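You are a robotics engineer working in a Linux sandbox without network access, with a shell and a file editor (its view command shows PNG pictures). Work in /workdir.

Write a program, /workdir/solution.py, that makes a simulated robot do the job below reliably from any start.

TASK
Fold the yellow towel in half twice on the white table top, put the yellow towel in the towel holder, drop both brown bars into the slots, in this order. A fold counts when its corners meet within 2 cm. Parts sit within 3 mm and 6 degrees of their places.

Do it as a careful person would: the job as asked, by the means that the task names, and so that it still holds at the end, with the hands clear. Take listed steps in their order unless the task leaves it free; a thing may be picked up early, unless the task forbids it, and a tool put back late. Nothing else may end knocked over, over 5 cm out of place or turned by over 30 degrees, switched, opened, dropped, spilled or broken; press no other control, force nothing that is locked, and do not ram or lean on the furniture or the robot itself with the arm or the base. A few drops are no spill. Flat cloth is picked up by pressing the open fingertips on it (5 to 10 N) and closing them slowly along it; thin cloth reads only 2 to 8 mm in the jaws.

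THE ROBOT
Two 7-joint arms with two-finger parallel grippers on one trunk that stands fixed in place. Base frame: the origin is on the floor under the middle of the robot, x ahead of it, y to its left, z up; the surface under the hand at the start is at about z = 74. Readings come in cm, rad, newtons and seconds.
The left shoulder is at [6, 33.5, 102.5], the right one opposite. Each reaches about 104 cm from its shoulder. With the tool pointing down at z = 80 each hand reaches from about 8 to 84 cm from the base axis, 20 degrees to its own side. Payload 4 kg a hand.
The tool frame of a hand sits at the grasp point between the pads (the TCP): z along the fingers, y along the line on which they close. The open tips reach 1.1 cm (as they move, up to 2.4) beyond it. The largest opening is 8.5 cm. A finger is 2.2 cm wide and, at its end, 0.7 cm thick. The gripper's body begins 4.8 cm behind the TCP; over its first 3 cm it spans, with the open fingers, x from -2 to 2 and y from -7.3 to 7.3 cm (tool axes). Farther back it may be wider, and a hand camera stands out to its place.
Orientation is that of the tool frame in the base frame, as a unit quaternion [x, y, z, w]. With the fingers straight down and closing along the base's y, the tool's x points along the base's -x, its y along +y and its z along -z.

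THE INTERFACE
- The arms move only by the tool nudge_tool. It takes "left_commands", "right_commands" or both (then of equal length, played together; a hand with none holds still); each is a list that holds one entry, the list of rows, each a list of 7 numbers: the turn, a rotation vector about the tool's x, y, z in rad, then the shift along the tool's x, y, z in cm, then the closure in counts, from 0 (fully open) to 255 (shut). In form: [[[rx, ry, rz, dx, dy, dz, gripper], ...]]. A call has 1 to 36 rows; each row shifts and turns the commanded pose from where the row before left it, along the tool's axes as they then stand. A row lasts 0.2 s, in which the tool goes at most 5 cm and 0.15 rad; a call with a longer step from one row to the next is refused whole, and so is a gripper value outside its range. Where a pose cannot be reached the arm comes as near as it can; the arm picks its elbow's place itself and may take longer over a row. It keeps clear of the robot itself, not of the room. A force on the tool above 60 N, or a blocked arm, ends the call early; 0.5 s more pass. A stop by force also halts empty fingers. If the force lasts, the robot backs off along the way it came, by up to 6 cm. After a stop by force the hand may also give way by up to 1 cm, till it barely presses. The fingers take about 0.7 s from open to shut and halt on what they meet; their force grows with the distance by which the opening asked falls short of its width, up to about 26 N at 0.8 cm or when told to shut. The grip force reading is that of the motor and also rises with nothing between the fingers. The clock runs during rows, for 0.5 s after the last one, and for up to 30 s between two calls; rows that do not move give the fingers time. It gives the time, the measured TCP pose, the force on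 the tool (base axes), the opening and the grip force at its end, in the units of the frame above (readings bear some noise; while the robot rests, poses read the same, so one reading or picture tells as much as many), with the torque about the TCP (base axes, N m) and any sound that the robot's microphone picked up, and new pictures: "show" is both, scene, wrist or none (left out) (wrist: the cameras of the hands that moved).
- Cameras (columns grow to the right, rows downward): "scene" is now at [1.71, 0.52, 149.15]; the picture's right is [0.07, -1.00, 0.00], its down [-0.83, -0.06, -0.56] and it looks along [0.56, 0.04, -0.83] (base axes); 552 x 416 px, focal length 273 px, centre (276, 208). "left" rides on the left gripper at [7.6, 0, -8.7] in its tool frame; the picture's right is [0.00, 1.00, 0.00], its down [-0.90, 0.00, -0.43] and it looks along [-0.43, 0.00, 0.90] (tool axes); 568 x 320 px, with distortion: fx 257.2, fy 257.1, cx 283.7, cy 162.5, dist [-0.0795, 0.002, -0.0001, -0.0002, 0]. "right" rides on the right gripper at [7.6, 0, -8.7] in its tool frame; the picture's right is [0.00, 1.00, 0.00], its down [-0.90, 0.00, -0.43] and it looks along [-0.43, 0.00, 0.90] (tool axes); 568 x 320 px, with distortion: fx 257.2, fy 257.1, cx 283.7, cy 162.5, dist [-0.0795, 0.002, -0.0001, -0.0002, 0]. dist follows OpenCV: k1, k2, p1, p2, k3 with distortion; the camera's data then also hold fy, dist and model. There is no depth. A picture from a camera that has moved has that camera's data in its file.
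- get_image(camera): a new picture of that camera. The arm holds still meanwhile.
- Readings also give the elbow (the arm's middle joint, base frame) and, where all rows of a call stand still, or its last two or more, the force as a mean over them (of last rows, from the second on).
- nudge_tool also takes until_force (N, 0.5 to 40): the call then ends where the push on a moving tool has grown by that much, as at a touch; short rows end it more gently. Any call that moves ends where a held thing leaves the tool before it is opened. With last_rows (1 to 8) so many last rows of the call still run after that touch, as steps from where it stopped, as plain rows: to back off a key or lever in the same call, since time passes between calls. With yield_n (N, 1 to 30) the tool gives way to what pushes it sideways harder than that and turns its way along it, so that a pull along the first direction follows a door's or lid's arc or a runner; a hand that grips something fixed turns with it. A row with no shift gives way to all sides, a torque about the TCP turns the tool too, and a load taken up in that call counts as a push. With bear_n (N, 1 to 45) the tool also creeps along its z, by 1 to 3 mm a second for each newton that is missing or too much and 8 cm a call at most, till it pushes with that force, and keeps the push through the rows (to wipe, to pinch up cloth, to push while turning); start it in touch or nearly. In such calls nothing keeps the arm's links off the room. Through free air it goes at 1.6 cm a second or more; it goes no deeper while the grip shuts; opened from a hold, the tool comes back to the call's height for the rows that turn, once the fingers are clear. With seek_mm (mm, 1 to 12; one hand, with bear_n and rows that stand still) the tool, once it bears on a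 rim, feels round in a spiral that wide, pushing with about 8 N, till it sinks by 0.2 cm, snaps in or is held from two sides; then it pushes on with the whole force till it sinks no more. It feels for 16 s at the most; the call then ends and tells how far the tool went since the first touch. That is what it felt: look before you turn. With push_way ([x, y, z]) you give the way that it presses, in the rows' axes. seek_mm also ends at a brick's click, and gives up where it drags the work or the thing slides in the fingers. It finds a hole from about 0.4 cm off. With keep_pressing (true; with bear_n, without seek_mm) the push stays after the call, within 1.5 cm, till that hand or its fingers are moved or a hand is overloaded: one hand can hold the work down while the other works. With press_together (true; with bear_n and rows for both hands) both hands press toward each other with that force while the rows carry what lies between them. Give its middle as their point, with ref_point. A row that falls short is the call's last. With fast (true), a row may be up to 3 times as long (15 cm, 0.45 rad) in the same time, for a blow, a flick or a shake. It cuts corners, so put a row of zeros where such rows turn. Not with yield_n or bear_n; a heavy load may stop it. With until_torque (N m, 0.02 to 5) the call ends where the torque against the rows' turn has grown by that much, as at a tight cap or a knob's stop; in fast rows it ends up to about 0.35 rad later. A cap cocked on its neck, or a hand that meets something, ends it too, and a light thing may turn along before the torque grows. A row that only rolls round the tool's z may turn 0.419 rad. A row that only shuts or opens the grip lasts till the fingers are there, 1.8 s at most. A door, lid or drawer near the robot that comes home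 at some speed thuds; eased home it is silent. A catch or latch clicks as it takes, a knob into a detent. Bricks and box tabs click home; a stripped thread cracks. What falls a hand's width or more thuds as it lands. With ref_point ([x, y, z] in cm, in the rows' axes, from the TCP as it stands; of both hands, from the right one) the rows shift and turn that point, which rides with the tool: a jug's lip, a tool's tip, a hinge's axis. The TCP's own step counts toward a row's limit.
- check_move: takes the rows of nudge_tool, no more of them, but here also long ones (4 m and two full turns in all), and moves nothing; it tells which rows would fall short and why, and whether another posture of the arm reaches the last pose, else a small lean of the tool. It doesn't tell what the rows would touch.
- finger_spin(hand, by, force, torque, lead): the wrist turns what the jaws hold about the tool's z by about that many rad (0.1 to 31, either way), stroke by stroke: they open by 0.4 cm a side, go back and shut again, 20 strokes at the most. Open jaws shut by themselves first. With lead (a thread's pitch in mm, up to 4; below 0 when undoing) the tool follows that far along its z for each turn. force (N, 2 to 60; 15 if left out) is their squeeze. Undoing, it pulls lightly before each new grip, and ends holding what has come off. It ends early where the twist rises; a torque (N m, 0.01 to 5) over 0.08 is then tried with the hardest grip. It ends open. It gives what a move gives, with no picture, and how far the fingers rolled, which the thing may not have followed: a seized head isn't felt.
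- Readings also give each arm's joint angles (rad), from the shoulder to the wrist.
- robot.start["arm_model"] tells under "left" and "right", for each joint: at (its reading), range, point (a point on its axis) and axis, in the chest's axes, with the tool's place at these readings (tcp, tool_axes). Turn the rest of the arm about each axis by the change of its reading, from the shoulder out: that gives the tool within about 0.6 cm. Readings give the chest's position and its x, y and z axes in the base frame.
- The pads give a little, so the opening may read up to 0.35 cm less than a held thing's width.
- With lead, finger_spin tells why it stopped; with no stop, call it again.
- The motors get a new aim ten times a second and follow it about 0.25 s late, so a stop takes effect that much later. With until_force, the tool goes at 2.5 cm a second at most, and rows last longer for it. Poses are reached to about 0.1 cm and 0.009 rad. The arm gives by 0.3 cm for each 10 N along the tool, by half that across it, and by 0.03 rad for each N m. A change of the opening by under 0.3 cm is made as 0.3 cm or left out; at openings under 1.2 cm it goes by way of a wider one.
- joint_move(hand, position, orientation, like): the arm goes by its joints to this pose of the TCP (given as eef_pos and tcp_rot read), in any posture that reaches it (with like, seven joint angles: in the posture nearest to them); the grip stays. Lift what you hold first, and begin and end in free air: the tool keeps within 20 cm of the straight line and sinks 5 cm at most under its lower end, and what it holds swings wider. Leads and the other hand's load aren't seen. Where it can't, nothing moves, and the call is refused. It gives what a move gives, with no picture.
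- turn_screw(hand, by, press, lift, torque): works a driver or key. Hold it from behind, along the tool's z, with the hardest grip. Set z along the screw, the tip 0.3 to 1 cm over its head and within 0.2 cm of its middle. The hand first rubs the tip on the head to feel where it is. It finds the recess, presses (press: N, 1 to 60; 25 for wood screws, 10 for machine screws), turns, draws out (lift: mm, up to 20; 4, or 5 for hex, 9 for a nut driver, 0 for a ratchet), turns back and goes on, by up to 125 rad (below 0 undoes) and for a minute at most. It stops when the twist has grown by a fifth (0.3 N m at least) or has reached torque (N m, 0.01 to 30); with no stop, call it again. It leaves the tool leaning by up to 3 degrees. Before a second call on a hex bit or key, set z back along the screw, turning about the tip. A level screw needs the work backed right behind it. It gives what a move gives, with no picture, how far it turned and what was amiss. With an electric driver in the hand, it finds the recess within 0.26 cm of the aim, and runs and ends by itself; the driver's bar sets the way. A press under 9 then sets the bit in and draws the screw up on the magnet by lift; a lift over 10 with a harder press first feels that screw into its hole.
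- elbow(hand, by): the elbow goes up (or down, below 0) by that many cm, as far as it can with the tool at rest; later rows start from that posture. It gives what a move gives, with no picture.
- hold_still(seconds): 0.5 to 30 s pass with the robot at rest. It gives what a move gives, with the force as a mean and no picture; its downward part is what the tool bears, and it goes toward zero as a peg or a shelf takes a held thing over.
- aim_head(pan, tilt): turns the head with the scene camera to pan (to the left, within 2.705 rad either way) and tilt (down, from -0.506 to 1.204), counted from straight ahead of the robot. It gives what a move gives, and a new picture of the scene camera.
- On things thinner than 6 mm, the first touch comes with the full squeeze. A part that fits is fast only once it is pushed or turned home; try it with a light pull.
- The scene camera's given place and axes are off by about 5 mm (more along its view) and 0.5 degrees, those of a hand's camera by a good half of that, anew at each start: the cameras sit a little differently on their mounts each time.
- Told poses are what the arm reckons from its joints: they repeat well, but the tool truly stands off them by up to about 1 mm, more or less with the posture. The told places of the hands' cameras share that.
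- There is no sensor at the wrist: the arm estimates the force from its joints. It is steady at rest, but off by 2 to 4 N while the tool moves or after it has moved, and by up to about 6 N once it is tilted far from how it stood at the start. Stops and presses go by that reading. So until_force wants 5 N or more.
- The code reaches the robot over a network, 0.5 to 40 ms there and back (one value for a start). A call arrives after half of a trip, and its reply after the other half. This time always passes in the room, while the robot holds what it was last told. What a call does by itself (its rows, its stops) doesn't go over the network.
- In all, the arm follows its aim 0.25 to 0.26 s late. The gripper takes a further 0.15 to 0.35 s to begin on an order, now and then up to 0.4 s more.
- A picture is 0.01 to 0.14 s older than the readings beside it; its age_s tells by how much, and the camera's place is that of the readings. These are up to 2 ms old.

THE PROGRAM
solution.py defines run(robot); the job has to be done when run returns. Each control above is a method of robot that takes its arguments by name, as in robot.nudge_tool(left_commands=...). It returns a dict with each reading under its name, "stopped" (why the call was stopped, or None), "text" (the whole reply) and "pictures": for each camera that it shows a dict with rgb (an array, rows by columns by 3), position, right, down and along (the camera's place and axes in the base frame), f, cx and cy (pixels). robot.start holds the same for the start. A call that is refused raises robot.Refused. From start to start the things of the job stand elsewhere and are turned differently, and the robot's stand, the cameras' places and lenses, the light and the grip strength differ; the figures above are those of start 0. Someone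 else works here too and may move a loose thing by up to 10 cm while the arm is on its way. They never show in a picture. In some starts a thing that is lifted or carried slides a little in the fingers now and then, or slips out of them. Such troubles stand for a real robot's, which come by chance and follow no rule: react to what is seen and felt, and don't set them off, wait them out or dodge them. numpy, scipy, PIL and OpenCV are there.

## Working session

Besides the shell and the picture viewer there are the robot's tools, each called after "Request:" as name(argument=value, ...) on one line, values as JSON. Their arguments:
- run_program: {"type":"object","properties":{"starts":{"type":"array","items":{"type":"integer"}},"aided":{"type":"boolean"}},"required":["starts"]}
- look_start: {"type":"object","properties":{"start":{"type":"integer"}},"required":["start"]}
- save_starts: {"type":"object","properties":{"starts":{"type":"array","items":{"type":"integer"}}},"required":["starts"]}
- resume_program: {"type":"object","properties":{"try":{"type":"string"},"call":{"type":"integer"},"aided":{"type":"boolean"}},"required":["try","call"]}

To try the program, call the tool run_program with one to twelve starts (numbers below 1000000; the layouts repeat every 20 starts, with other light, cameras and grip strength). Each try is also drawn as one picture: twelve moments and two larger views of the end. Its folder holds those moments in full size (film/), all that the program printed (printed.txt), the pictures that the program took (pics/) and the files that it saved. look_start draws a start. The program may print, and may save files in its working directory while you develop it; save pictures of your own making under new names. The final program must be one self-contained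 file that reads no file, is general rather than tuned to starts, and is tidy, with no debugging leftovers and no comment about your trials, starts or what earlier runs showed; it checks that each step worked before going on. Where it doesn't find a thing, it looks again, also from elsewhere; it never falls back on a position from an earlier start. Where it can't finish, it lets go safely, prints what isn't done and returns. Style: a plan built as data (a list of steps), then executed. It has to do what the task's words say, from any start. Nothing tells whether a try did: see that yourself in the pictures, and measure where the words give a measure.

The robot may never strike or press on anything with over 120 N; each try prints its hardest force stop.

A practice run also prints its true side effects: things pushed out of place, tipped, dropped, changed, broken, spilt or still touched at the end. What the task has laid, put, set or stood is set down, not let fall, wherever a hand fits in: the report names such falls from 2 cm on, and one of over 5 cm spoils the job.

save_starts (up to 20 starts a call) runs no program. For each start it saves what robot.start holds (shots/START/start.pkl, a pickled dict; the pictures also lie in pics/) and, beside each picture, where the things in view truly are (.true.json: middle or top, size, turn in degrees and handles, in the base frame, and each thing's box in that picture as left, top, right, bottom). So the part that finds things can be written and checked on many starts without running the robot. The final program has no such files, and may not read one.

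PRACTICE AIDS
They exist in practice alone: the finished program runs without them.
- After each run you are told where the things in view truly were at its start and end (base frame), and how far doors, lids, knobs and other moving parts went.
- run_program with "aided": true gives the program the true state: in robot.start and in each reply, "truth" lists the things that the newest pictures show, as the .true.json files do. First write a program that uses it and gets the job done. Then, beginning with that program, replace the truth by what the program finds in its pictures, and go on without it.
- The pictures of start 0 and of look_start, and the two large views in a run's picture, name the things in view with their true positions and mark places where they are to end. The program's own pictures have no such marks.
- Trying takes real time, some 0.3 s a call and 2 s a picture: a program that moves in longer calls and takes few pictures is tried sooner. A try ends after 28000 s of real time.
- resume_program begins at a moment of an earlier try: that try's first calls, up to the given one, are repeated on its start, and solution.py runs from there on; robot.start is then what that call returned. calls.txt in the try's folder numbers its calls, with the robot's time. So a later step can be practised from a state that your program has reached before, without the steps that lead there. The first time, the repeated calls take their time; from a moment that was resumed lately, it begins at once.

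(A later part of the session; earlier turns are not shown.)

```bash
cd /workdir && ls && wc -l src/*.py && cat build.sh && cat src/a_base.py src/b_view.py
```

```text
build.sh
camlib.py
col.py
dry.py
exp.py
f1.py
final.py
fitik.py
hist.pkl
kin.py
lg.py
lg2.py
lg3.py
lib0.py
lib1.py
lib2.py
lib3.py
lib4.py
lib5.py
lib6.py
log.txt
mock.py
mock2.py
mont.py
pic.py
pics
runs
seg.py
shots
show.py
solution.py
src
start0
t1.py
truthlib.py
v
   78 src/a_base.py
   78 src/b_view.py
  188 src/c_find.py
  146 src/d_rig.py
  376 src/e_job.py
   37 src/f_plan.py
    7 src/x1.py
   66 src/z_dbg.py
  976 total
#!/bin/bash
cd /workdir; cat src/a_base.py src/b_view.py src/c_find.py src/d_rig.py src/e_job.py src/f_plan.py > final.py
if [ "$1" = final ]; then cp final.py solution.py; else cat final.py src/z_dbg.py $1 > solution.py; fi
"""Folds the yellow towel twice, lays it in the towel holder and sets both bars into the holder's slots.

Lengths are in cm, angles in rad, places in the robot's base frame.
"""
from collections import namedtuple
from functools import cached_property

import cv2
import numpy as np
from scipy.ndimage import gaussian_filter1d
from scipy.optimize import least_squares
from scipy.spatial.transform import Rotation

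X, Y, Z = np.eye(3)
QUARTER = np.pi / 2
HANDS = ("left", "right")

TABLE = 74.0
TOWEL_WIDTH, TOWEL_LENGTH = 30.0, 42.0
HOLDER_SIZE = (30.6, 23.6)
HOLDER_FLOOR, HOLDER_RIM, SLOT_BOTTOM, SLOT_TOP = TABLE + 0.8, TABLE + 3.0, TABLE + 4.0, TABLE + 6.0
SLOT_OFFSET = 5.8
BAR_LENGTH, BAR_WIDTH, BAR_HEIGHT = 24.2, 1.8, 2.0

Place = namedtuple("Place", "middle angle")
Pose = namedtuple("Pose", "point axes gap")


class Trouble(Exception):
    """Something did not come out as planned."""


def require(condition, complaint):
    if not condition:
        raise Trouble(complaint)


# ---------------------------------------------------------------- geometry

def unit(v):
    return v / np.linalg.norm(v)


def turn(vector):
    return cv2.Rodrigues(np.asarray(vector, float))[0]


def turn_between(axes, goal):
    return Rotation.from_matrix(axes.T @ goal).as_rotvec()


def way(angle):
    return np.array([np.cos(angle), np.sin(angle), 0.0])


def heading(v):
    return np.arctan2(v[1], v[0])


def at(point, z):
    return np.array([point[0], point[1], z], float)


def apart(a, b):
    return np.hypot(a[0] - b[0], a[1] - b[1])


def steps(count):
    return np.linspace(0, 1, count + 1)[1:]


def eased(count):
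    return (1 - np.cos(np.pi * steps(count))) / 2


def blend(a, b, share):
    return a + (b - a) * share


# ---------------------------------------------------------------- pictures

MOUNT_PLAY = np.array([0.005] * 3 + [0.3] * 3)


class View:
    """A picture and its camera. `mount` corrects the camera's pose: a turn and a shift in its own axes."""

    def __init__(self, picture, mount=np.zeros(6)):
        self.picture, self.mount = picture, mount
        axes = np.column_stack([picture[k] for k in ("right", "down", "along")])
        self.axes = axes @ turn(mount[:3])
        self.eye = np.array(picture["position"]) + axes @ mount[3:]
        self.focal = np.array([picture["f"], picture.get("fy", picture["f"])])
        self.centre = np.array([picture["cx"], picture["cy"]])
        self.dist = np.array(picture.get("dist", np.zeros(5)), float)

    def remounted(self, mount):
        view = View(self.picture, mount)
        view.balanced = self.balanced
        return view

    def bend(self, flat):
        r2 = np.minimum((flat ** 2).sum(-1, keepdims=True), 3.0)
        return 1 + self.dist[0] * r2 + self.dist[1] * r2 ** 2

    def pixels(self, points):
        local = (points - self.eye) @ self.axes
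        flat = local[..., :2] / np.maximum(local[..., 2:], 1e-3)
        return flat * self.bend(flat) * self.focal + self.centre

    def on_plane(self, pixels, z):
        flat = bent = (pixels - self.centre) / self.focal
        for _ in range(12):
            flat = bent / self.bend(flat)
        rays = flat @ self.axes[:, :2].T + self.axes[:, 2]
        return self.eye + rays * ((z - self.eye[2]) / rays[..., 2])[..., None]

    @cached_property
    def balanced(self):
        """The picture in units of the table's white, with NaN on the black fingers."""
        rgb = np.asarray(self.picture["rgb"], np.float32) + 4
        soft = cv2.blur(rgb, (7, 7))
        red, yellow, light = hues(soft)
        grey = (abs(red) < 0.15) & (abs(red + yellow) < 0.22) & (soft.max(-1) < 250)
        grey &= light > np.percentile(light, 75) - 0.6
        white = np.median(soft[grey], 0) if grey.sum() > 200 else np.full(3, np.percentile(soft, 90))
        red, _, light = hues(soft / white)
        black = cv2.morphologyEx(np.uint8((light < -1.2) & (red < 0.1)), cv2.MORPH_OPEN, disc(3))
        return np.where(cv2.dilate(black, disc(9))[..., None], np.nan, rgb / white).astype(np.float32)

    def colours(self, points):
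        uv = self.pixels(points).astype(np.float32)
        return cv2.remap(self.balanced, uv[..., 0], uv[..., 1], cv2.INTER_LINEAR, borderValue=(np.nan,) * 3)


def hues(rgb):
    """Redness, yellowness and lightness; the first two hardly change in a shadow."""
    r, g, b = np.moveaxis(np.log(rgb), -1, 0)
    return r - g, g - b, g


def disc(radius):
    return cv2.getStructuringElement(cv2.MORPH_ELLIPSE, (2 * int(radius) + 1,) * 2)


def grid(middle, half, step):
    ticks = np.arange(-half, half, step)
    return middle + ticks[:, None, None] * X + ticks[None, :, None] * Y


def cloth_mask(rgb, step):
    """The towel's yellow checks, with the pale stripes between them filled in."""
    red, yellow, _ = hues(rgb)
    checks = cv2.morphologyEx(np.uint8((yellow > 0.55) & (yellow > 2 * red)), cv2.MORPH_OPEN, disc(0.25 / step))
    return cv2.morphologyEx(checks, cv2.MORPH_CLOSE, np.ones((int(2.4 / step) | 1,) * 2, np.uint8))
```

```bash
cd /workdir && cat src/c_find.py
```

```text
# ---------------------------------------------------------------- finding the towel

def spot_towel(view):
    """The rough middle of the largest patch of yellow cloth, or None."""
    step = 0.4
    points = grid(at((60, 0), TABLE), 60, step)
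    count, labels, stats, _ = cv2.connectedComponentsWithStats(cloth_mask(view.colours(points), step))
    if count < 2 or stats[1:, cv2.CC_STAT_AREA].max() * step ** 2 < 100:
        return None
    return points[labels == 1 + stats[1:, cv2.CC_STAT_AREA].argmax()].mean(0)


def towel_corners(view, near, z):
    """The corners of the towel's outline (far left, near left, near right, far right), or None."""
    step = 0.15
    points = grid(at(near, z), 38, step)
    rgb = view.colours(points)
    red, yellow, _ = hues(cv2.GaussianBlur(rgb, (3, 3), 0))
    hemmed = cv2.dilate(cloth_mask(rgb, step), disc(1.6 / step)) & (yellow > 0.14) & (yellow > red)
    contours, _ = cv2.findContours(cv2.morphologyEx(hemmed, cv2.MORPH_CLOSE, disc(0.7 / step)),
                                   cv2.RETR_EXTERNAL, cv2.CHAIN_APPROX_NONE)
    if not contours:
        return None
    columns, rows = max(contours, key=cv2.contourArea)[:, 0].T
    border = np.float32(points[rows, columns, :2])
    middle, size, degrees = cv2.minAreaRect(border)
    angle = (np.radians(degrees) + np.pi / 4) % QUARTER - np.pi / 4
    seen = cv2.dilate(np.uint8(np.isnan(red)), disc(1.0 / step))[rows, columns] == 0
    local = (border - middle) @ turn(Z * angle)[:2, :2]
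    slack = abs(local).max(0) - abs(local)
    lines = []
    for axis, sign in ((0, 1), (1, 1), (0, -1), (1, -1)):
        side = seen & (sign * local[:, axis] > 0) & (slack[:, axis] < slack[:, 1 - axis] - 1)
        if side.sum() * step < 4:
            return None
        dx, dy, x, y = cv2.fitLine(border[side], cv2.DIST_L1, 0, 0.001, 0.001).ravel()
        lines.append([dy, -dx, dx * y - dy * x])
    corners = np.cross(lines, np.roll(lines, -1, 0))
    return np.array([at(c[:2] / c[2], TABLE) for c in corners])


def side_lengths(corners):
    """Lengths of the left, near, right and far sides."""
    return np.linalg.norm(corners - np.roll(corners, -1, 0), axis=1)


def cloth_outside(view, corners):
    """The area of yellow cloth that shows well outside an outline."""
    step = 0.3
    points = grid(corners.mean(0), 34, step)
    inward = np.cross(Z, np.roll(corners, -1, 0) - corners) / side_lengths(corners)[:, None]
    outside = ((points[..., None, :] - corners) * inward).sum(-1).min(-1) < -2.0
    return (cloth_mask(view.colours(points), step) & outside).sum() * step ** 2


# ---------------------------------------------------------------- finding the holder and the bars

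Side = namedtuple("Side", "normal distance spans")
Shape = namedtuple("Shape", "height sides tone")


def wood_tone(rgb):
    return np.where(hues(rgb)[1] > 0.6, np.nan, rgb[..., 0] - rgb[..., 2])


def bar_tone(rgb):
    return rgb[..., 0] - 1.5 * rgb[..., 2]


HOLDER = Shape(HOLDER_RIM - TABLE,
               [Side(s * X, HOLDER_SIZE[0] / 2, [(-11.3, 11.3)]) for s in (1, -1)]
               + [Side(s * Y, HOLDER_SIZE[1] / 2, [(-14.8, -9.5), (-2.0, 2.0), (9.5, 14.8)]) for s in (1, -1)],
               wood_tone)
BAR = Shape(BAR_HEIGHT,
            [Side(s * X, BAR_LENGTH / 2, [(-0.2, 0.2)]) for s in (1, -1)]
            + [Side(s * Y, BAR_WIDTH / 2, [(-10.3, 10.3)]) for s in (1, -1)],
            bar_tone)


def best_box(mask, points, size, margin, angles):
    """The score and the place of the box that best covers a mask and has a clear margin round it."""
    step = points[1, 0, 0] - points[0, 0, 0]
    reach = int((np.hypot(*size) / 2 + margin) / step) + 1
    u, v = np.mgrid[-reach:reach + 1, -reach:reach + 1] * step
    best = (-np.inf, None)
    for angle in angles:
        c, s, _ = way(angle)
        out = np.maximum(abs(u * c + v * s) - size[0] / 2, abs(v * c - u * s) - size[1] / 2)
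        inside, ring = out <= 0, (out > 0) & (out <= margin)
        score = cv2.filter2D(mask, -1, inside / inside.sum() - ring / ring.sum(), borderType=cv2.BORDER_CONSTANT)
        if score.max() > best[0]:
            best = (score.max(), Place(at(points[np.unravel_index(score.argmax(), score.shape)], TABLE), angle))
    return best


def spot_holder(view, near, radius):
    """The holder's rough place, or None."""
    step = 0.5
    points = grid(at(near, HOLDER_RIM - 1), radius + 20, step)
    rgb = view.colours(points)
    red, yellow, _ = hues(rgb)
    wood = (yellow > 0.16) & (red > 0.04) & (red < yellow)
    mask = np.float32(np.select([np.isnan(red), cloth_mask(rgb, step) > 0], [0.4, 0.5], wood))
    score, place = best_box(mask, points, HOLDER_SIZE, 2.0, np.radians(np.arange(-45, 46, 3)))
    return place if score > 0.3 else None


def spot_bars(view, near, radius, z=TABLE):
    """The rough places of the bars that lie at this height, the clearest first."""
    points = grid(at(near, z + BAR_HEIGHT / 2), radius + 14, 0.4)
    red, yellow, light = hues(view.colours(points))
    mask = np.float32(np.where(np.isnan(red), 0.3, (red > 0.1) & (red > 0.9 * yellow) & (light < -0.45)))
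    places = []
    for _ in range(2):
        score, place = best_box(mask, points, (BAR_LENGTH - 0.7, BAR_WIDTH + 0.6), 1.6, np.radians(np.arange(-90, 90, 3)))
        if score < 0.45:
            break
        places.append(Place(at(place.middle, z), place.angle))
        local = abs((points - place.middle) @ turn(Z * place.angle))
        mask[(local[..., 0] < BAR_LENGTH / 2 + 2) & (local[..., 1] < 2)] = 0
    return places


def edge_marks(view, shape, place, reach):
    """Where the outline of an upright shape shows in a view, near its place: rows of (column, row, z, side)."""
    across = np.arange(-reach - 0.3, reach + 0.3, 0.02)
    marks = []
    for index, side in enumerate(shape.sides):
        normal = turn(Z * place.angle) @ side.normal
        foot = place.middle + normal * side.distance
        level = foot if (view.eye - foot) @ normal > 0 else foot + Z * shape.height
        along = np.concatenate([np.linspace(a, b, int((b - a) / 0.3) + 4) for a, b in side.spans])
        edge = level + np.outer(along, np.cross(Z, normal))
        profile = shape.tone(view.colours(edge[:, None] + across[:, None] * normal))
        drop = np.nan_to_num(-gaussian_filter1d(profile, 5, axis=1, order=1)[:, 15:-15])
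        good = np.isfinite(profile).all(1) & (drop.max(1) > 0.004)
        pixels = view.pixels(edge + np.outer(across[15 + drop.argmax(1)], normal))[good]
        marks.append(np.column_stack([pixels, np.tile([level[2], index], (len(pixels), 1))]))
    return np.vstack(marks)


def fit_shape(views, shape, guess, calibrate=False):
    """Slides and turns a shape till its outline lies on the edges in the views of one camera.

    With `calibrate` the camera's mount is fitted too. Returns the place, the mount and, for each side,
    the number of edge marks that agree with them.
    """
    normals = np.array([side.normal for side in shape.sides])
    distances = np.array([side.distance for side in shape.sides])

    def unpack(p):
        return Place(at(p, guess.middle[2]), p[2]), (p[3:] if calibrate else views[0].mount)

    def gaps(p):
        place, mount = unpack(p)
        points = np.vstack([v.remounted(mount).on_plane(m[:, :2], m[:, 2]) for v, m in zip(views, marks)])
        return ((points - place.middle) @ turn(Z * place.angle) * normals[owners]).sum(1) - distances[owners]

    prior = fitted = np.r_[guess.middle[:2], guess.angle, np.zeros(6 if calibrate else 0)]
    play = np.r_[3, 3, 0.3, MOUNT_PLAY][:len(prior)]
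    for reach in (1.4, 0.6, 0.3):
        place, mount = unpack(fitted)
        marks = [edge_marks(v.remounted(mount), shape, place, reach) for v in views]
        owners = np.concatenate([m[:, 3] for m in marks]).astype(int)
        for loss, scale in (("soft_l1", reach / 3), ("cauchy", reach / 5)):
            fitted = least_squares(lambda p: np.r_[gaps(p), 0.05 * (p - prior) / play], fitted,
                                   x_scale=play, loss=loss, f_scale=scale).x
    return (*unpack(fitted), np.bincount(owners[abs(gaps(fitted)) < 0.15], minlength=len(shape.sides)))


def measure_holder(view, near):
    """The holder's exact place, or None."""
    guess = spot_holder(view, near, 14)
    if guess is None:
        return None
    place, _, support = fit_shape([view], HOLDER, guess)
    return place if min(support[:2].sum(), support[2:].sum()) >= 20 else None


def measure_bar(view, near):
    """The exact place of the bar nearest to a point, or None."""
    guesses = spot_bars(view, near, 12, near[2])
    if not guesses:
        return None
    place, _, support = fit_shape([view], BAR, min(guesses, key=lambda g: apart(g.middle, near)))
    return place if support[2:].min() >= 15 else None
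```

```bash
cd /workdir && cat src/d_rig.py src/f_plan.py src/z_dbg.py src/x1.py
```

```text
# ---------------------------------------------------------------- moving the arms

DOWN = np.diag([-1.0, 1.0, -1.0])
SHOULDER = {"left": np.array([6.0, 33.5, 102.5]), "right": np.array([6.0, -33.5, 102.5])}
# The left elbow leans in, away from the wall, except where it must make room for the right arm.
SWIVEL = {"left": np.radians(-22), "right": np.radians(-30)}
SWIVEL_OUT = np.radians(22)
WRIST_TO_TIP, WRIST_REACH = 33.35, 71.0
OPEN = 8.5


def tip_depth(gap):
    """How far the fingertips reach beyond the TCP at this opening."""
    return 2.4 - 5.715 * (1 - np.sqrt(1 - (gap / 11.43 - 0.1045) ** 2))


def tip_pose(hand, tip, yaw, gap, tilt=np.zeros(3), level=False):
    """Fingers down with their tips at a point, leaning as far as the reach needs.

    With `level` the hand leans only about the jaws' line, so that both fingertips stay at one height.
    """
    upright = turn(tilt) @ turn(Z * yaw) @ DOWN
    about = unit(np.cross(upright[:, 2], tip - SHOULDER[hand]))
    if level:
        about = upright[:, 1] * np.sign(upright[:, 1] @ about)
    for lean in np.radians(np.arange(0, 60, 0.25)):
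        axes = turn(about * lean) @ upright
        if np.linalg.norm(tip - WRIST_TO_TIP * axes[:, 2] - SHOULDER[hand]) <= WRIST_REACH:
            break
    return Pose(tip - axes[:, 2] * tip_depth(gap), axes, gap)


class Arm:
    """The kinematics of one arm, used to choose its posture."""

    def __init__(self, model, chest):
        self.zero, self.limits = np.array(model["at"]), np.array(model["range"])
        self.pivots, self.tcp = np.array(model["point"]) + chest, np.array(model["tcp"]) + chest
        self.joint_axes, self.tool_axes = np.array(model["axis"]), np.array(model["tool_axes"]).T

    def forward(self, joints):
        """The TCP, the tool's axes and the elbow's swivel about the line from shoulder to wrist."""
        axes, shift, pivots = np.eye(3), np.zeros(3), []
        for axis, pivot, angle in zip(self.joint_axes, self.pivots, joints - self.zero):
            pivots.append(axes @ pivot + shift)
            joint = turn(unit(axis) * angle)
            shift, axes = axes @ (pivot - joint @ pivot) + shift, axes @ joint
        line, elbow = unit(pivots[5] - pivots[1]), pivots[3] - pivots[1]
        left = unit(np.cross(Z, line))
        return axes @ self.tcp + shift, axes @ self.tool_axes, np.arctan2(elbow @ left, elbow @ np.cross(line, left))

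    def joints_for(self, pose, swivel, guess):
        def misfit(joints):
            point, axes, now = self.forward(joints)
            return np.r_[point - pose.point, 30 * turn_between(axes, pose.axes), 10 * (now - swivel)]

        low, high = self.limits.T
        return least_squares(misfit, np.clip(guess, low + 0.05, high - 0.05), bounds=(low + 0.01, high - 0.01)).x


class Rig:
    """The robot's controls, in terms of poses in the base frame."""

    def __init__(self, robot):
        self.robot, self.state = robot, robot.start
        self.arms = {h: Arm(robot.start["arm_model"][h], np.array(robot.start["chest position"])) for h in HANDS}
        self.mounts = {camera: np.zeros(6) for camera in (*HANDS, "scene")}

    def gap(self, hand):
        return self.state[hand + "_finger_gap"]

    def pose(self, hand, gap):
        """Where the hand is now, with this opening."""
        axes = Rotation.from_quat(self.state[hand + "_tcp_rot"]).as_matrix()
        return Pose(np.array(self.state[hand + "_eef_pos"], float), axes, gap)

    def tip(self, hand):
        point, axes, gap = self.pose(hand, self.gap(hand))
        return point + axes[:, 2] * tip_depth(min(gap, OPEN))

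    def follow(self, path, stride=3.0, **options):
        """Goes through waypoints, each a dict of hand to Pose, in one row or more to each.

        Returns True if `until_force` ended the move at a touch.
        """
        now = {hand: self.pose(hand, None) for hand in path[0]}
        rows = []
        for goal in path:
            legs = {h: (goal[h].point - now[h].point, turn_between(now[h].axes, goal[h].axes)) for h in now}
            count = max(1, *(int(np.ceil(max(np.linalg.norm(s) / stride, np.linalg.norm(t) / 0.12))) for s, t in legs.values()))
            rows += [{h: Pose(now[h].point + s * share, now[h].axes @ turn(t * share), goal[h].gap)
                      for h, (s, t) in legs.items()} for share in steps(count)]
            now = goal
        for first in range(0, len(rows), 36):
            part = rows[first:first + 36]
            self.state = self.robot.nudge_tool(**{h + "_commands": [self.commands(h, part)] for h in now}, **options)
            stopped = self.state["stopped"]
            if stopped and "until_force" in options:
                return True
            require(not stopped, stopped)
            require(options or all(np.linalg.norm(self.pose(h, None).point - part[-1][h].point) < 1.5 for h in now),
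                    "a hand fell short of its pose")
        return False

    def commands(self, hand, rows):
        commands, before = [], self.pose(hand, None)
        for pose in (row[hand] for row in rows):
            closure = np.clip(255 * (1 - pose.gap / OPEN), 0, 255)
            command = np.r_[turn_between(before.axes, pose.axes), (pose.point - before.point) @ before.axes, closure]
            commands.append(np.round(command, 5).tolist())
            before = pose
        return commands

    def move(self, goal, stride=4.0, **options):
        return self.follow([goal], stride, **options)

    def fingers(self, hands, gaps, **options):
        self.follow([{hand: self.pose(hand, gap) for hand in hands} for gap in gaps], **options)

    def shift(self, hands, offset, gap, stride=1.5, **options):
        poses = {hand: self.pose(hand, gap) for hand in hands}
        return self.move({hand: p._replace(point=p.point + offset) for hand, p in poses.items()}, stride, **options)

    def seat(self, hand, tip, yaw, gap=OPEN, swivel=None):
        """Goes through free air to a pose, in the posture with the elbow up and the wrist wound to `yaw`."""
        pose = tip_pose(hand, tip, yaw, gap)
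        bearing, side = heading(tip - SHOULDER[hand]), np.sign(SHOULDER[hand][1])
        guess = [-side * bearing, 0.8, 0, 1.2, 0, 1.1, np.pi - side * (yaw - bearing)]
        self.state = self.robot.joint_move(
            hand=hand, position=pose.point.tolist(), orientation=Rotation.from_matrix(pose.axes).as_quat().tolist(),
            like=self.arms[hand].joints_for(pose, swivel or SWIVEL[hand], guess).tolist())
        require(not self.state["stopped"], self.state["stopped"])
        if abs(self.gap(hand) - gap) > 1:
            self.fingers([hand], [gap])

    def raise_elbow(self, hand):
        try:
            self.state = self.robot.elbow(hand=hand, by=15)
        except self.robot.Refused:
            pass

    def look(self, camera):
        self.state = self.robot.hold_still(seconds=0.5)
        return View(self.robot.get_image(camera=camera)["pictures"][camera], self.mounts[camera])


# ---------------------------------------------------------------- the plan

Step = namedtuple("Step", "name action arguments tries")

PLAN = [
    Step("find the towel and the holder", survey, (), 3),
    Step("fold the towel in half", fold_once, (), 3),
    Step("fold the towel in half again", fold_twice, (), 3),
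    Step("put the towel in the holder", stow_towel, (), 3),
    Step("see that the towel is in the holder", check_stowed, (), 1),
    Step("set a bar into the far slots", slot_bar, (1,), 4),
    Step("set a bar into the near slots", slot_bar, (-1,), 4),
]


def attempt(job, step):
    for _ in range(step.tries):
        try:
            step.action(job, *step.arguments)
            return True
        except (Trouble, job.rig.robot.Refused) as trouble:
            print(f"{step.name}: {trouble}")
        try:
            job.let_go()
        except (Trouble, job.rig.robot.Refused) as trouble:
            print(f"letting go: {trouble}")
    return False


def run(robot):
    job = Job(robot)
    for index, step in enumerate(PLAN):
        if not attempt(job, step):
            print("Not done:", "; ".join(later.name for later in PLAN[index:]))
            return
    print("Done." if not job.flaws else "Done, but " + "; ".join(job.flaws))

# ---- debug wrapper
import pickle, sys, traceback
LOG=open('log.txt','w'); HIST=[]; TR={}; NP=[0]; TAG=['']
def log(*a): _print(*a,file=LOG,flush=True)
def f2(v,n=2): return str(np.round(np.array(v,float),n).tolist()).replace(' ','')
class Spy:
    def __init__(s,r): s.r=r; s.start=r.start; s.Refused=r.Refused; s.n=0; s.note(r.start)
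    def note(s,r):
        if r.get('pictures') and r.get('truth'):
            seen={}
            for t in r['truth']:
                if 'centre' in t: seen.setdefault(t['name'],{})[tuple(t['centre'])]=t
            TR.update({k:list(v.values()) for k,v in seen.items()})
    def __getattr__(s,name):
        def call(**k):
            r=getattr(s.r,name)(**k); s.n+=1; s.note(r)
            HIST.append(dict(n=s.n,tag=TAG[0],name=name,kw={a:b for a,b in k.items()},r={a:b for a,b in r.items() if a!='pictures'},pic={c:{a:b for a,b in p.items() if a!='rgb'} for c,p in (r.get('pictures') or {}).items()}))
            if r.get('stopped'): log('   #%d STOP'%s.n,r['stopped'][:110])
            for l in r.get('text','').split('\n'):
                if 'out of reach' in l: log('   #%d'%s.n,l[:150])
            return r
        return call
def wrap(name,after):
    f=globals()[name]
    def g(*a,**k):
        r=f(*a,**k)
        try: after(r,*a,**k)
        except Exception as e: log('   dbg error',name,repr(e))
        return r
    globals()[name]=g
def spread():
    c=np.array(TR['yellow towel'][0]['own_corners']); return c,np.linalg.norm(c[:,None]-c[None],axis=2)
def _towel(r,job,*a):
    c,d=spread(); o=np.array(TR['yellow towel'][0]['corners'])
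    log(' #%d towel'%SPY.n,'sides',f2(side_lengths(r),1),'mid-err',f2((r.mean(0)-o.mean(0))[:2],1),'own',f2(c[[3,2,1]]-c[0],1),'F1 %.1f %.1f M %.1f'%(d[0,3],d[1,2],d.max()),'top',TR['yellow towel'][0]['top_z'])
def _holder(r,view,near):
    t=TR['towel holder'][0]
    log(' #%d holder'%SPY.n,None if r is None else (f2((r.middle-t['centre'])[:2]),'%.2f'%np.degrees(r.angle),t['yaw']))
def _bar(r,view,near):
    if r is None: return log(' #%d bar None'%SPY.n)
    t=min(TR['holder bar'],key=lambda t:apart(t['centre'],r.middle))
    log(' #%d bar'%SPY.n,f2((r.middle-t['centre'])[:2]),'%.1f'%((np.degrees(r.angle)-t['yaw']+90)%180-90))
def _cloth(r,rig): log('   #%d gaps'%SPY.n,rig.gap('left'),rig.gap('right'))
def _stowed(r,job):
    c,d=spread(); log(' #%d stowed M %.1f'%(SPY.n,d.max()),'mid',f2((np.array(TR['yellow towel'][0]['centre'])-TR['towel holder'][0]['centre'])[:2],1),'top',TR['yellow towel'][0]['top_z'])
def _look(r,job):
    H=np.array(TR['towel holder'][0]['centre']); log(' #%d bars'%SPY.n,[(f2(np.array(t['centre'])-at(H,0),1),t['yaw'],t['tilt']) for t in TR.get('holder bar',[]) if apart(t['centre'],H)<25])
def _pinch(r,job,*a,**k):
    job.rig.robot.get_image(camera='right'); c,d=spread(); log('   #%d pinched far %.1f near %.1f left %.1f right %.1f'%(SPY.n,d[0,3],d[1,2],d[0,1],d[3,2]))
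wrap('pinch',_pinch)
wrap('measure_towel',_towel); wrap('measure_holder',_holder); wrap('measure_bar',_bar); wrap('require_cloth',_cloth); wrap('look_at_holder',_look)
_run=run; _attempt=attempt
def attempt(job,step):
    TAG[0]=step.name; log('#%d t=%.0f'%(SPY.n,job.rig.state['t']),step.name); ok=_attempt(job,step)
    if step.action is survey and ok: m=job.rig.mounts['left']; log('  mount',f2(np.degrees(m[:3])),f2(m[3:])); _holder(job.holder,0,0)
    if step.action is check_stowed and 'yellow towel' in TR: _stowed(0,job)
    pickle.dump(HIST,open('hist.pkl','wb')); return ok
_print=print
def print(*a): log('  PRINT',*a); _print(*a)
def run(robot):
    global SPY
    SPY=Spy(robot)
    try: _run(SPY)
    except Exception: log(traceback.format_exc()); raise
    finally: pickle.dump(HIST,open('hist.pkl','wb'))

_mh=measure_holder
def measure_holder(view,near):
    r=_mh(view,near)
    if 'slots' in TAG[0]:
        t=TR['towel holder'][0]; return Place(at(t['centre'],TABLE),np.radians((t['yaw']+45)%90-45))
    return r
```

```bash
cd /workdir && cat src/e_job.py
```

```text
# ---------------------------------------------------------------- what is known of the table

class Job:
    """The robot and the latest knowledge of where things are."""

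    def __init__(self, robot):
        self.rig = Rig(robot)
        self.holder = None      # Place
        self.towel = None       # its middle
        self.bench = None       # free spot on the table that both hands reach
        self.flaws = []

    def near_holder(self, dx, dy, z):
        return at(self.holder.middle + turn(Z * self.holder.angle) @ [dx, dy, 0], z)

    def park_right(self):
        self.rig.seat("right", np.array([36.0, -58.0, 100.0]), -QUARTER)

    def scene_views(self):
        """The scene camera's picture, then more of them with the arms out of the way and the head turned."""
        yield self.rig.look("scene")
        self.park_right()
        self.rig.seat("left", np.array([38.0, 24.0, 112.0]), QUARTER)
        for pan in (0.0, 0.45, -0.45):
            self.rig.robot.aim_head(pan=pan, tilt=1.0)
            yield self.rig.look("scene")
        self.rig.robot.aim_head(pan=0.0, tilt=1.0)

    def search(self, spot, name):
        for view in self.scene_views():
            found = spot(view)
            if found is not None:
                return found
        raise Trouble(f"the {name} was not found")

    def search_holder(self):
        self.holder = self.search(lambda view: spot_holder(view, (50, 25), 25), "holder")

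    def let_go(self):
        """Lowers what the hands hold, opens them and lifts them clear."""
        rig = self.rig
        holding = [hand for hand in HANDS if 0.12 < rig.gap(hand) < BAR_WIDTH + 0.4]
        if holding:
            rig.shift(holding, Z * (TABLE + 0.6 - min(rig.tip(hand)[2] for hand in holding)), 0, 1.0, until_force=7)
            rig.fingers(holding, [2.5, 4.0])
        for hand in HANDS:
            if rig.tip(hand)[2] < TABLE + 17:
                rig.fingers([hand], [4.0])
                rig.shift([hand], Z * (TABLE + 18 - rig.tip(hand)[2]), 4.0)


def survey(job):
    """Finds the holder and the towel, and calibrates the left camera on the holder."""
    rig = job.rig
    job.search_holder()
    job.towel = job.search(spot_towel, "towel")
    job.bench = job.near_holder(np.clip(50 - job.holder.middle[0], -1.5, 7), -30.5, TABLE)
    rig.seat("right", at(job.towel - [10, 30, 0], TABLE + 21), -np.pi)
    views = []
    for dx, dy, height, yaw in CALIBRATION_LOOKS:
        tip = job.near_holder(dx, dy, TABLE + height)
        if views:
            rig.move({"left": tip_pose("left", tip, np.radians(yaw), OPEN)})
        else:
            rig.seat("left", tip, np.radians(yaw))
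        views.append(rig.look("left"))
    places = [measure_holder(view, job.holder.middle) for view in views]
    last = next((place for place in places[::-1] if place), None)
    views = [view for view, place in zip(views, places) if place and apart(place.middle, last.middle) < 2.5]
    require(len(views) >= len(places) - 1, "the holder did not show in the same place in all looks")
    job.holder, mount, _ = fit_shape(views, HOLDER, last, calibrate=True)
    require((abs(mount) < 5 * MOUNT_PLAY).all(), "the looks at the holder do not agree")
    rig.mounts["left"] = mount


CALIBRATION_LOOKS = [(-7, -6, 19, 30), (-10, -18, 17, 70), (0, -6, 15, 90), (9, -18, 17, 110), (7, -3, 19, 180), (8, -28, 21, 180)]


# ---------------------------------------------------------------- the towel

class Grip(namedtuple("Grip", "span yaws")):
    """Both hands on one line across the towel, `span` to either side of its middle, jaws square to the line."""

    def tips(self, line):
        return {hand: line.middle + side * self.span * way(line.angle) for hand, side in zip(HANDS, (1, -1))}

    def poses(self, line, z, gap=0.0, tilts=(0, 0), toward=X, level=False):
        return {hand: tip_pose(hand, at(tip, z), line.angle + yaw, gap, np.cross(Z, toward) * np.radians(tilt), level)
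                for (hand, tip), yaw, tilt in zip(self.tips(line).items(), self.yaws, tilts)}


Lay = namedtuple("Lay", "length hang lead drag tilts_first tilts_last")

WIDE_GRIP = Grip(13.5, (np.pi, -np.pi))
NARROW_GRIP = Grip(8.7, (np.pi, 0.0))
FIRST_LAY = Lay(TOWEL_LENGTH / 2, 19.1, 4.5, 3.5, (0, 0), (10, 10))
SECOND_LAY = Lay(TOWEL_WIDTH / 2, 13.1, 4.5, 3.5, (0, 0), (10, 10))
HOLDER_LAY = Lay(TOWEL_WIDTH / 2, 11.25, 3.5, 1.0, (15, 38), (0, 20))
CLOTH_PRESS = 7


def measure_towel(job, depth, z):
    """The towel's corners, seen from above; `depth` is about its size along x."""
    rig = job.rig
    for attempt in range(4):
        if attempt == 2:
            job.towel = job.search(spot_towel, "towel")
        tip = at(job.towel + [depth / 2 - 6 + 2 * attempt, 3, 0], TABLE + 20 + 2 * attempt)
        rig.seat("left", tip, np.pi, swivel=SWIVEL_OUT)
        view = rig.look("left")
        corners = towel_corners(view, job.towel, z)
        if corners is not None:
            was, job.towel = job.towel, corners.mean(0)
            if apart(was, job.towel) < 4:
                return corners
    raise Trouble("the towel's outline was not seen")


def hover(job, poses, corners):
    job.rig.move(poses)
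    require(cloth_outside(job.rig.look("left"), corners) < 12, "the towel has been moved")


def require_cloth(rig):
    require(all(rig.gap(hand) > 0.1 for hand in HANDS), "a hand does not hold the towel")


def pinch(job, grip, line, corners, gap, slack=0.0):
    """Presses the open fingertips on the cloth to either side of a line and shuts them along it.

    Before they shut, the hands draw apart by `slack` each, which smooths the cloth between them.
    """
    rig = job.rig
    landing = grip._replace(span=grip.span - slack)
    hover(job, landing.poses(line, TABLE + 10, gap, level=True), corners)
    rig.move(landing.poses(line, TABLE + 1, gap, level=True), 2.0)
    rig.fingers(HANDS, [gap] * 8, bear_n=CLOTH_PRESS)
    if slack:
        now = {hand: rig.pose(hand, gap) for hand in HANDS}
        rig.follow([{hand: p._replace(point=p.point + side * share * slack * way(line.angle))
                     for (hand, p), side in zip(now.items(), (1, -1))} for share in steps(4)], bear_n=CLOTH_PRESS)
    rig.fingers(HANDS, [*blend(gap, 1.0, steps(5)), 0], bear_n=CLOTH_PRESS)
    require_cloth(rig)


def pinch_spine(job, grip, line, corners, reach):
    """Pinches the folded edge: one fingertip rests on the cloth at `line`, the other sweeps the edge up to it."""
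    rig = job.rig
    inward = way(line.angle + QUARTER)
    upright = grip.poses(line, TABLE, level=True)

    def poses(z, gap):
        result = {}
        for hand, tip in grip.tips(line).items():
            axes = turn(np.cross(inward, Z) * np.arcsin(0.25 / (gap + 0.7))) @ upright[hand].axes
            jaws = axes[:, 1] * np.sign(axes[:, 1] @ inward)
            result[hand] = Pose(at(tip, z) - jaws * gap / 2 - axes[:, 2] * tip_depth(gap), axes, gap)
        return result

    hover(job, poses(TABLE + 10, reach), corners)
    rig.move(poses(TABLE + 1.3, reach), 2.0)
    rig.fingers(HANDS, [reach] * 8, bear_n=CLOTH_PRESS)
    offsets = {hand: rig.pose(hand, None).point - pose.point for hand, pose in poses(TABLE, reach).items()}
    gaps = list(np.linspace(reach, 1.3, 12))
    # The fingers lag a row behind their orders, so each row's pose is that for the opening before.
    rig.follow([{hand: Pose(p.point + offsets[hand], p.axes, order) for hand, p in poses(TABLE, gap).items()}
                for gap, order in zip(gaps + [1.0] * 3, gaps[1:] + [0] * 4)], bear_n=CLOTH_PRESS)
    require_cloth(rig)


def lift(rig, grip, line, height):
    """Lifts the pinched towel till it hangs free; returns the line that the fingertips are on."""
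    rig.follow([grip.poses(line, TABLE + 0.2 + height * share) for share in steps(10)])
    require_cloth(rig)
    return Place(at(line.middle, TABLE + 0.2 + height), line.angle)


def lay_path(lay, goal, toward):
    """Fingertip places that land the hanging towel's hem, unroll the rest from there and pull it straight."""
    low = 0.75
    runs = np.cumsum([0, lay.lead, 1.05 * (lay.hang - 0.8 - low), lay.drag])
    heights = [lay.hang + 2.2, lay.hang - 0.8, low, low]
    start = goal + toward * (lay.hang - lay.length / 2 - runs[-1])
    return [(start + toward * run + Z * np.interp(run, runs, heights), run / runs[-1])
            for run in np.unique(np.r_[np.linspace(0, runs[-1], int(runs[-1] / 0.9)), runs].round(3))]


def swing(rig, grip, line, goal, tilts_from, tilts_to, toward):
    """Carries the hanging towel, at its height, to another line."""
    z = line.middle[2]
    rig.follow([grip.poses(Place(blend(line.middle, goal.middle, s), blend(line.angle, goal.angle, s)), z,
                           tilts=blend(np.array(tilts_from), np.array(tilts_to), s), toward=toward) for s in eased(18)])
    require_cloth(rig)
    return Place(at(goal.middle, z), goal.angle)


def lay_down(rig, grip, line, lay, path, toward):
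    first, last = np.array(lay.tilts_first), np.array(lay.tilts_last)
    lead_in = [(blend(line.middle, path[0][0], share), 0) for share in steps(4)]
    rig.follow([grip.poses(Place(point, line.angle), point[2], tilts=blend(first, last, share ** 2), toward=toward)
                for point, share in lead_in + path])
    rig.fingers(HANDS, [1.9, 3.8])
    rig.shift(HANDS, Z * 10, 3.8)


def fold(job, grip, line, lay, goal, toward):
    """Lifts the towel by its pinched middle, so that the halves hang together, and lays them down."""
    path = lay_path(lay, goal, toward)
    line = lift(job.rig, grip, line, lay.hang + 4.7)
    job.towel = goal
    line = swing(job.rig, grip, line, Place(path[0][0], heading(toward) + QUARTER), (0, 0), lay.tilts_first, toward)
    lay_down(job.rig, grip, line, lay, path, toward)


def fold_once(job):
    job.rig.seat("right", at(job.towel - [10, 30, 0], TABLE + 21), -np.pi)
    corners = measure_towel(job, TOWEL_WIDTH, TABLE + 0.2)
    far_left, near_left, near_right, far_right = corners
    line = Place(corners.mean(0), heading(far_left - near_left + far_right - near_right))
    pinch(job, WIDE_GRIP, line, corners, 4.6, slack=0.45)
    fold(job, WIDE_GRIP, line, FIRST_LAY, job.bench, X)


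def stand_right_aside(job):
    job.rig.seat("right", at(job.towel - [8, 26, 0], TABLE + 20), 0.0)


def fold_twice(job):
    stand_right_aside(job)
    corners = measure_towel(job, TOWEL_LENGTH / 2, TABLE + 0.3)
    _, near_left, near_right, _ = corners
    angle = heading(near_left - near_right) - QUARTER
    line = Place((near_left + near_right) / 2 + way(angle) * side_lengths(corners)[::2].mean() / 2, angle)
    pinch(job, NARROW_GRIP, line, corners, 4.9)
    fold(job, NARROW_GRIP, line, SECOND_LAY, job.bench + Y * 1.5, -Y)


def stow_towel(job):
    rig, grip, lay = job.rig, NARROW_GRIP, HOLDER_LAY
    stand_right_aside(job)
    corners = measure_towel(job, TOWEL_LENGTH / 2, TABLE + 0.6)
    _, _, near_right, far_right = corners
    angle = heading(far_right - near_right)
    line = Place((near_right + far_right) / 2 + way(angle + QUARTER) * 4.3, angle)
    pinch_spine(job, grip, line, corners, 5.2)
    line = lift(rig, grip, Place(line.middle - way(angle + QUARTER) * 0.5, angle), 18.8)
    halfway = Place(blend(line.middle, job.holder.middle, 0.6), job.holder.angle)
    line = swing(rig, grip, line, halfway, (0, 0), lay.tilts_first, -Y)
    rig.raise_elbow("left")
    for _ in range(3):
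        toward = way(job.holder.angle - QUARTER)
        path = lay_path(lay, job.near_holder(0, 1, HOLDER_FLOOR), toward)
        line = swing(rig, grip, line, Place(path[0][0], job.holder.angle), lay.tilts_first, lay.tilts_first, toward)
        was, job.holder = job.holder, measure_holder(rig.look("left"), job.holder.middle) or job.holder
        if apart(was.middle, job.holder.middle) < 0.8:
            break
    job.towel = job.holder.middle
    lay_down(rig, grip, line, lay, path, toward)


def check_stowed(job):
    job.park_right()
    view = look_at_holder(job)
    corners = np.array([job.near_holder(x * HOLDER_SIZE[0] / 2, y * HOLDER_SIZE[1] / 2, HOLDER_RIM)
                        for x, y in ((1, 1), (-1, 1), (-1, -1), (1, -1))])
    require(cloth_outside(view, corners) < 12, "the towel is not in the holder")


def look_at_holder(job):
    for attempt in range(3):
        if attempt == 2:
            job.search_holder()
        job.rig.seat("left", job.near_holder(0, -6 - 3 * attempt, TABLE + 18 + 3 * attempt), job.holder.angle + QUARTER)
        view = job.rig.look("left")
        place = measure_holder(view, job.holder.middle)
        if place:
            job.holder = place
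            return view
    raise Trouble("the holder's outline was not seen")


# ---------------------------------------------------------------- the bars

BAR_OPENING = 4.2
BAR_GRIP_HEIGHT = 0.4       # of the fingertips over the bar's underside
OFF_MIDDLE = 4.5            # held so far toward the camera, a bar shows both its ends


def bar_pose(hand, bar, offset, rise, gap):
    """The hand across a bar, `offset` from its middle toward the camera and `rise` over the height of the grip."""
    yaw = bar.angle % np.pi - (np.pi if hand == "right" else 0)
    return {hand: tip_pose(hand, bar.middle - way(yaw) * offset + Z * (BAR_GRIP_HEIGHT + rise), yaw, gap, level=True)}


def require_bar(rig, hand):
    require(abs(rig.gap(hand) - BAR_WIDTH) < 0.45, "the bar is not in the fingers")


def settle(rig, goal):
    """Goes to a pose and takes out what error is left."""
    rig.move(goal, 2.0)
    rig.move(goal)


def take_bar(job, hand, bar, offset):
    """Picks up the bar that lies about here; returns how far from its middle the fingers hold it."""
    rig = job.rig
    yaw = bar.angle % np.pi - (np.pi if hand == "right" else 0)
    rig.seat(hand, bar.middle - way(yaw) * OFF_MIDDLE + Z * 16, yaw, BAR_OPENING)
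    for _ in range(4):
        rig.move(bar_pose(hand, bar, OFF_MIDDLE + 2, 9, BAR_OPENING))
        was, bar = bar, measure_bar(rig.look(hand), bar.middle)
        require(bar, "the bar is not where it was seen")
        if apart(was.middle, bar.middle) < 1.0:
            break
    settle(rig, bar_pose(hand, bar, offset, 3, BAR_OPENING))
    require(not rig.move(bar_pose(hand, bar, offset, 0, BAR_OPENING), 0.5, until_force=10), "the fingers met something")
    rig.fingers([hand], [3.0, 2.2, 0])
    require_bar(rig, hand)
    held = (rig.tip(hand) - bar.middle) @ rig.pose(hand, None).axes[:, 0]
    rig.shift([hand], Z * 3.2, 0)
    require_bar(rig, hand)
    return held


def hand_over(job, bar):
    """The right hand sets a bar down where the left one reaches it, lying along the slots."""
    rig = job.rig
    take_bar(job, "right", bar, 0)
    goal = Place(at((job.bench[0], min(job.bench[1], job.holder.middle[1] - 30)), TABLE), QUARTER)
    rig.move(bar_pose("right", goal, 0, 3.2, 0), 2.0)
    require_bar(rig, "right")
    rig.move(bar_pose("right", goal, 0, 0.05, 0), 0.4, until_force=7)
    rig.fingers(["right"], [2.5, BAR_OPENING])
    rig.shift(["right"], Z * 14, BAR_OPENING, 2.5)
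    job.park_right()
    return goal


def slot_bar(job, side):
    rig = job.rig

    def loose_bar(view):
        bars = [bar for bar in spot_bars(view, job.bench - Y * 22, 40) if bar.middle[1] < job.holder.middle[1] - 13]
        return max(bars, key=lambda bar: bar.middle[1], default=None)

    def slot():
        return Place(job.near_holder(side * SLOT_OFFSET, 0, SLOT_BOTTOM), job.holder.angle + QUARTER)

    bar = job.search(loose_bar, "bar")
    if apart(bar.middle, SHOULDER["left"]) > 62:
        bar = hand_over(job, bar)
    held = take_bar(job, "left", bar, OFF_MIDDLE)
    rig.look("left")
    over = SLOT_TOP - SLOT_BOTTOM + 0.6
    rig.shift(["left"], Z * (SLOT_TOP + 1.5 - rig.tip("left")[2]), 0)
    for _ in range(4):
        settle(rig, bar_pose("left", slot(), held, over, 0))
        require_bar(rig, "left")
        was, job.holder = job.holder, measure_holder(rig.look("left"), job.holder.middle)
        if not job.holder:
            job.holder = was
        if apart(was.middle, job.holder.middle) < 0.04:
            break
    settle(rig, bar_pose("left", slot(), held, over - 0.3, 0))
    rig.look("left")
    rig.move(bar_pose("left", slot(), held, 0.1, 0), 0.2, until_force=5)
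    rig.look("left")
    if rig.tip("left")[2] > SLOT_BOTTOM + BAR_GRIP_HEIGHT + 0.8:
        rig.fingers(["left"], [0] * 3, bear_n=8, seek_mm=4)
        rig.look("left")
    rig.fingers(["left"], [2.5, BAR_OPENING])
    rig.shift(["left"], Z * 10, BAR_OPENING)
    look_at_holder(job)
```

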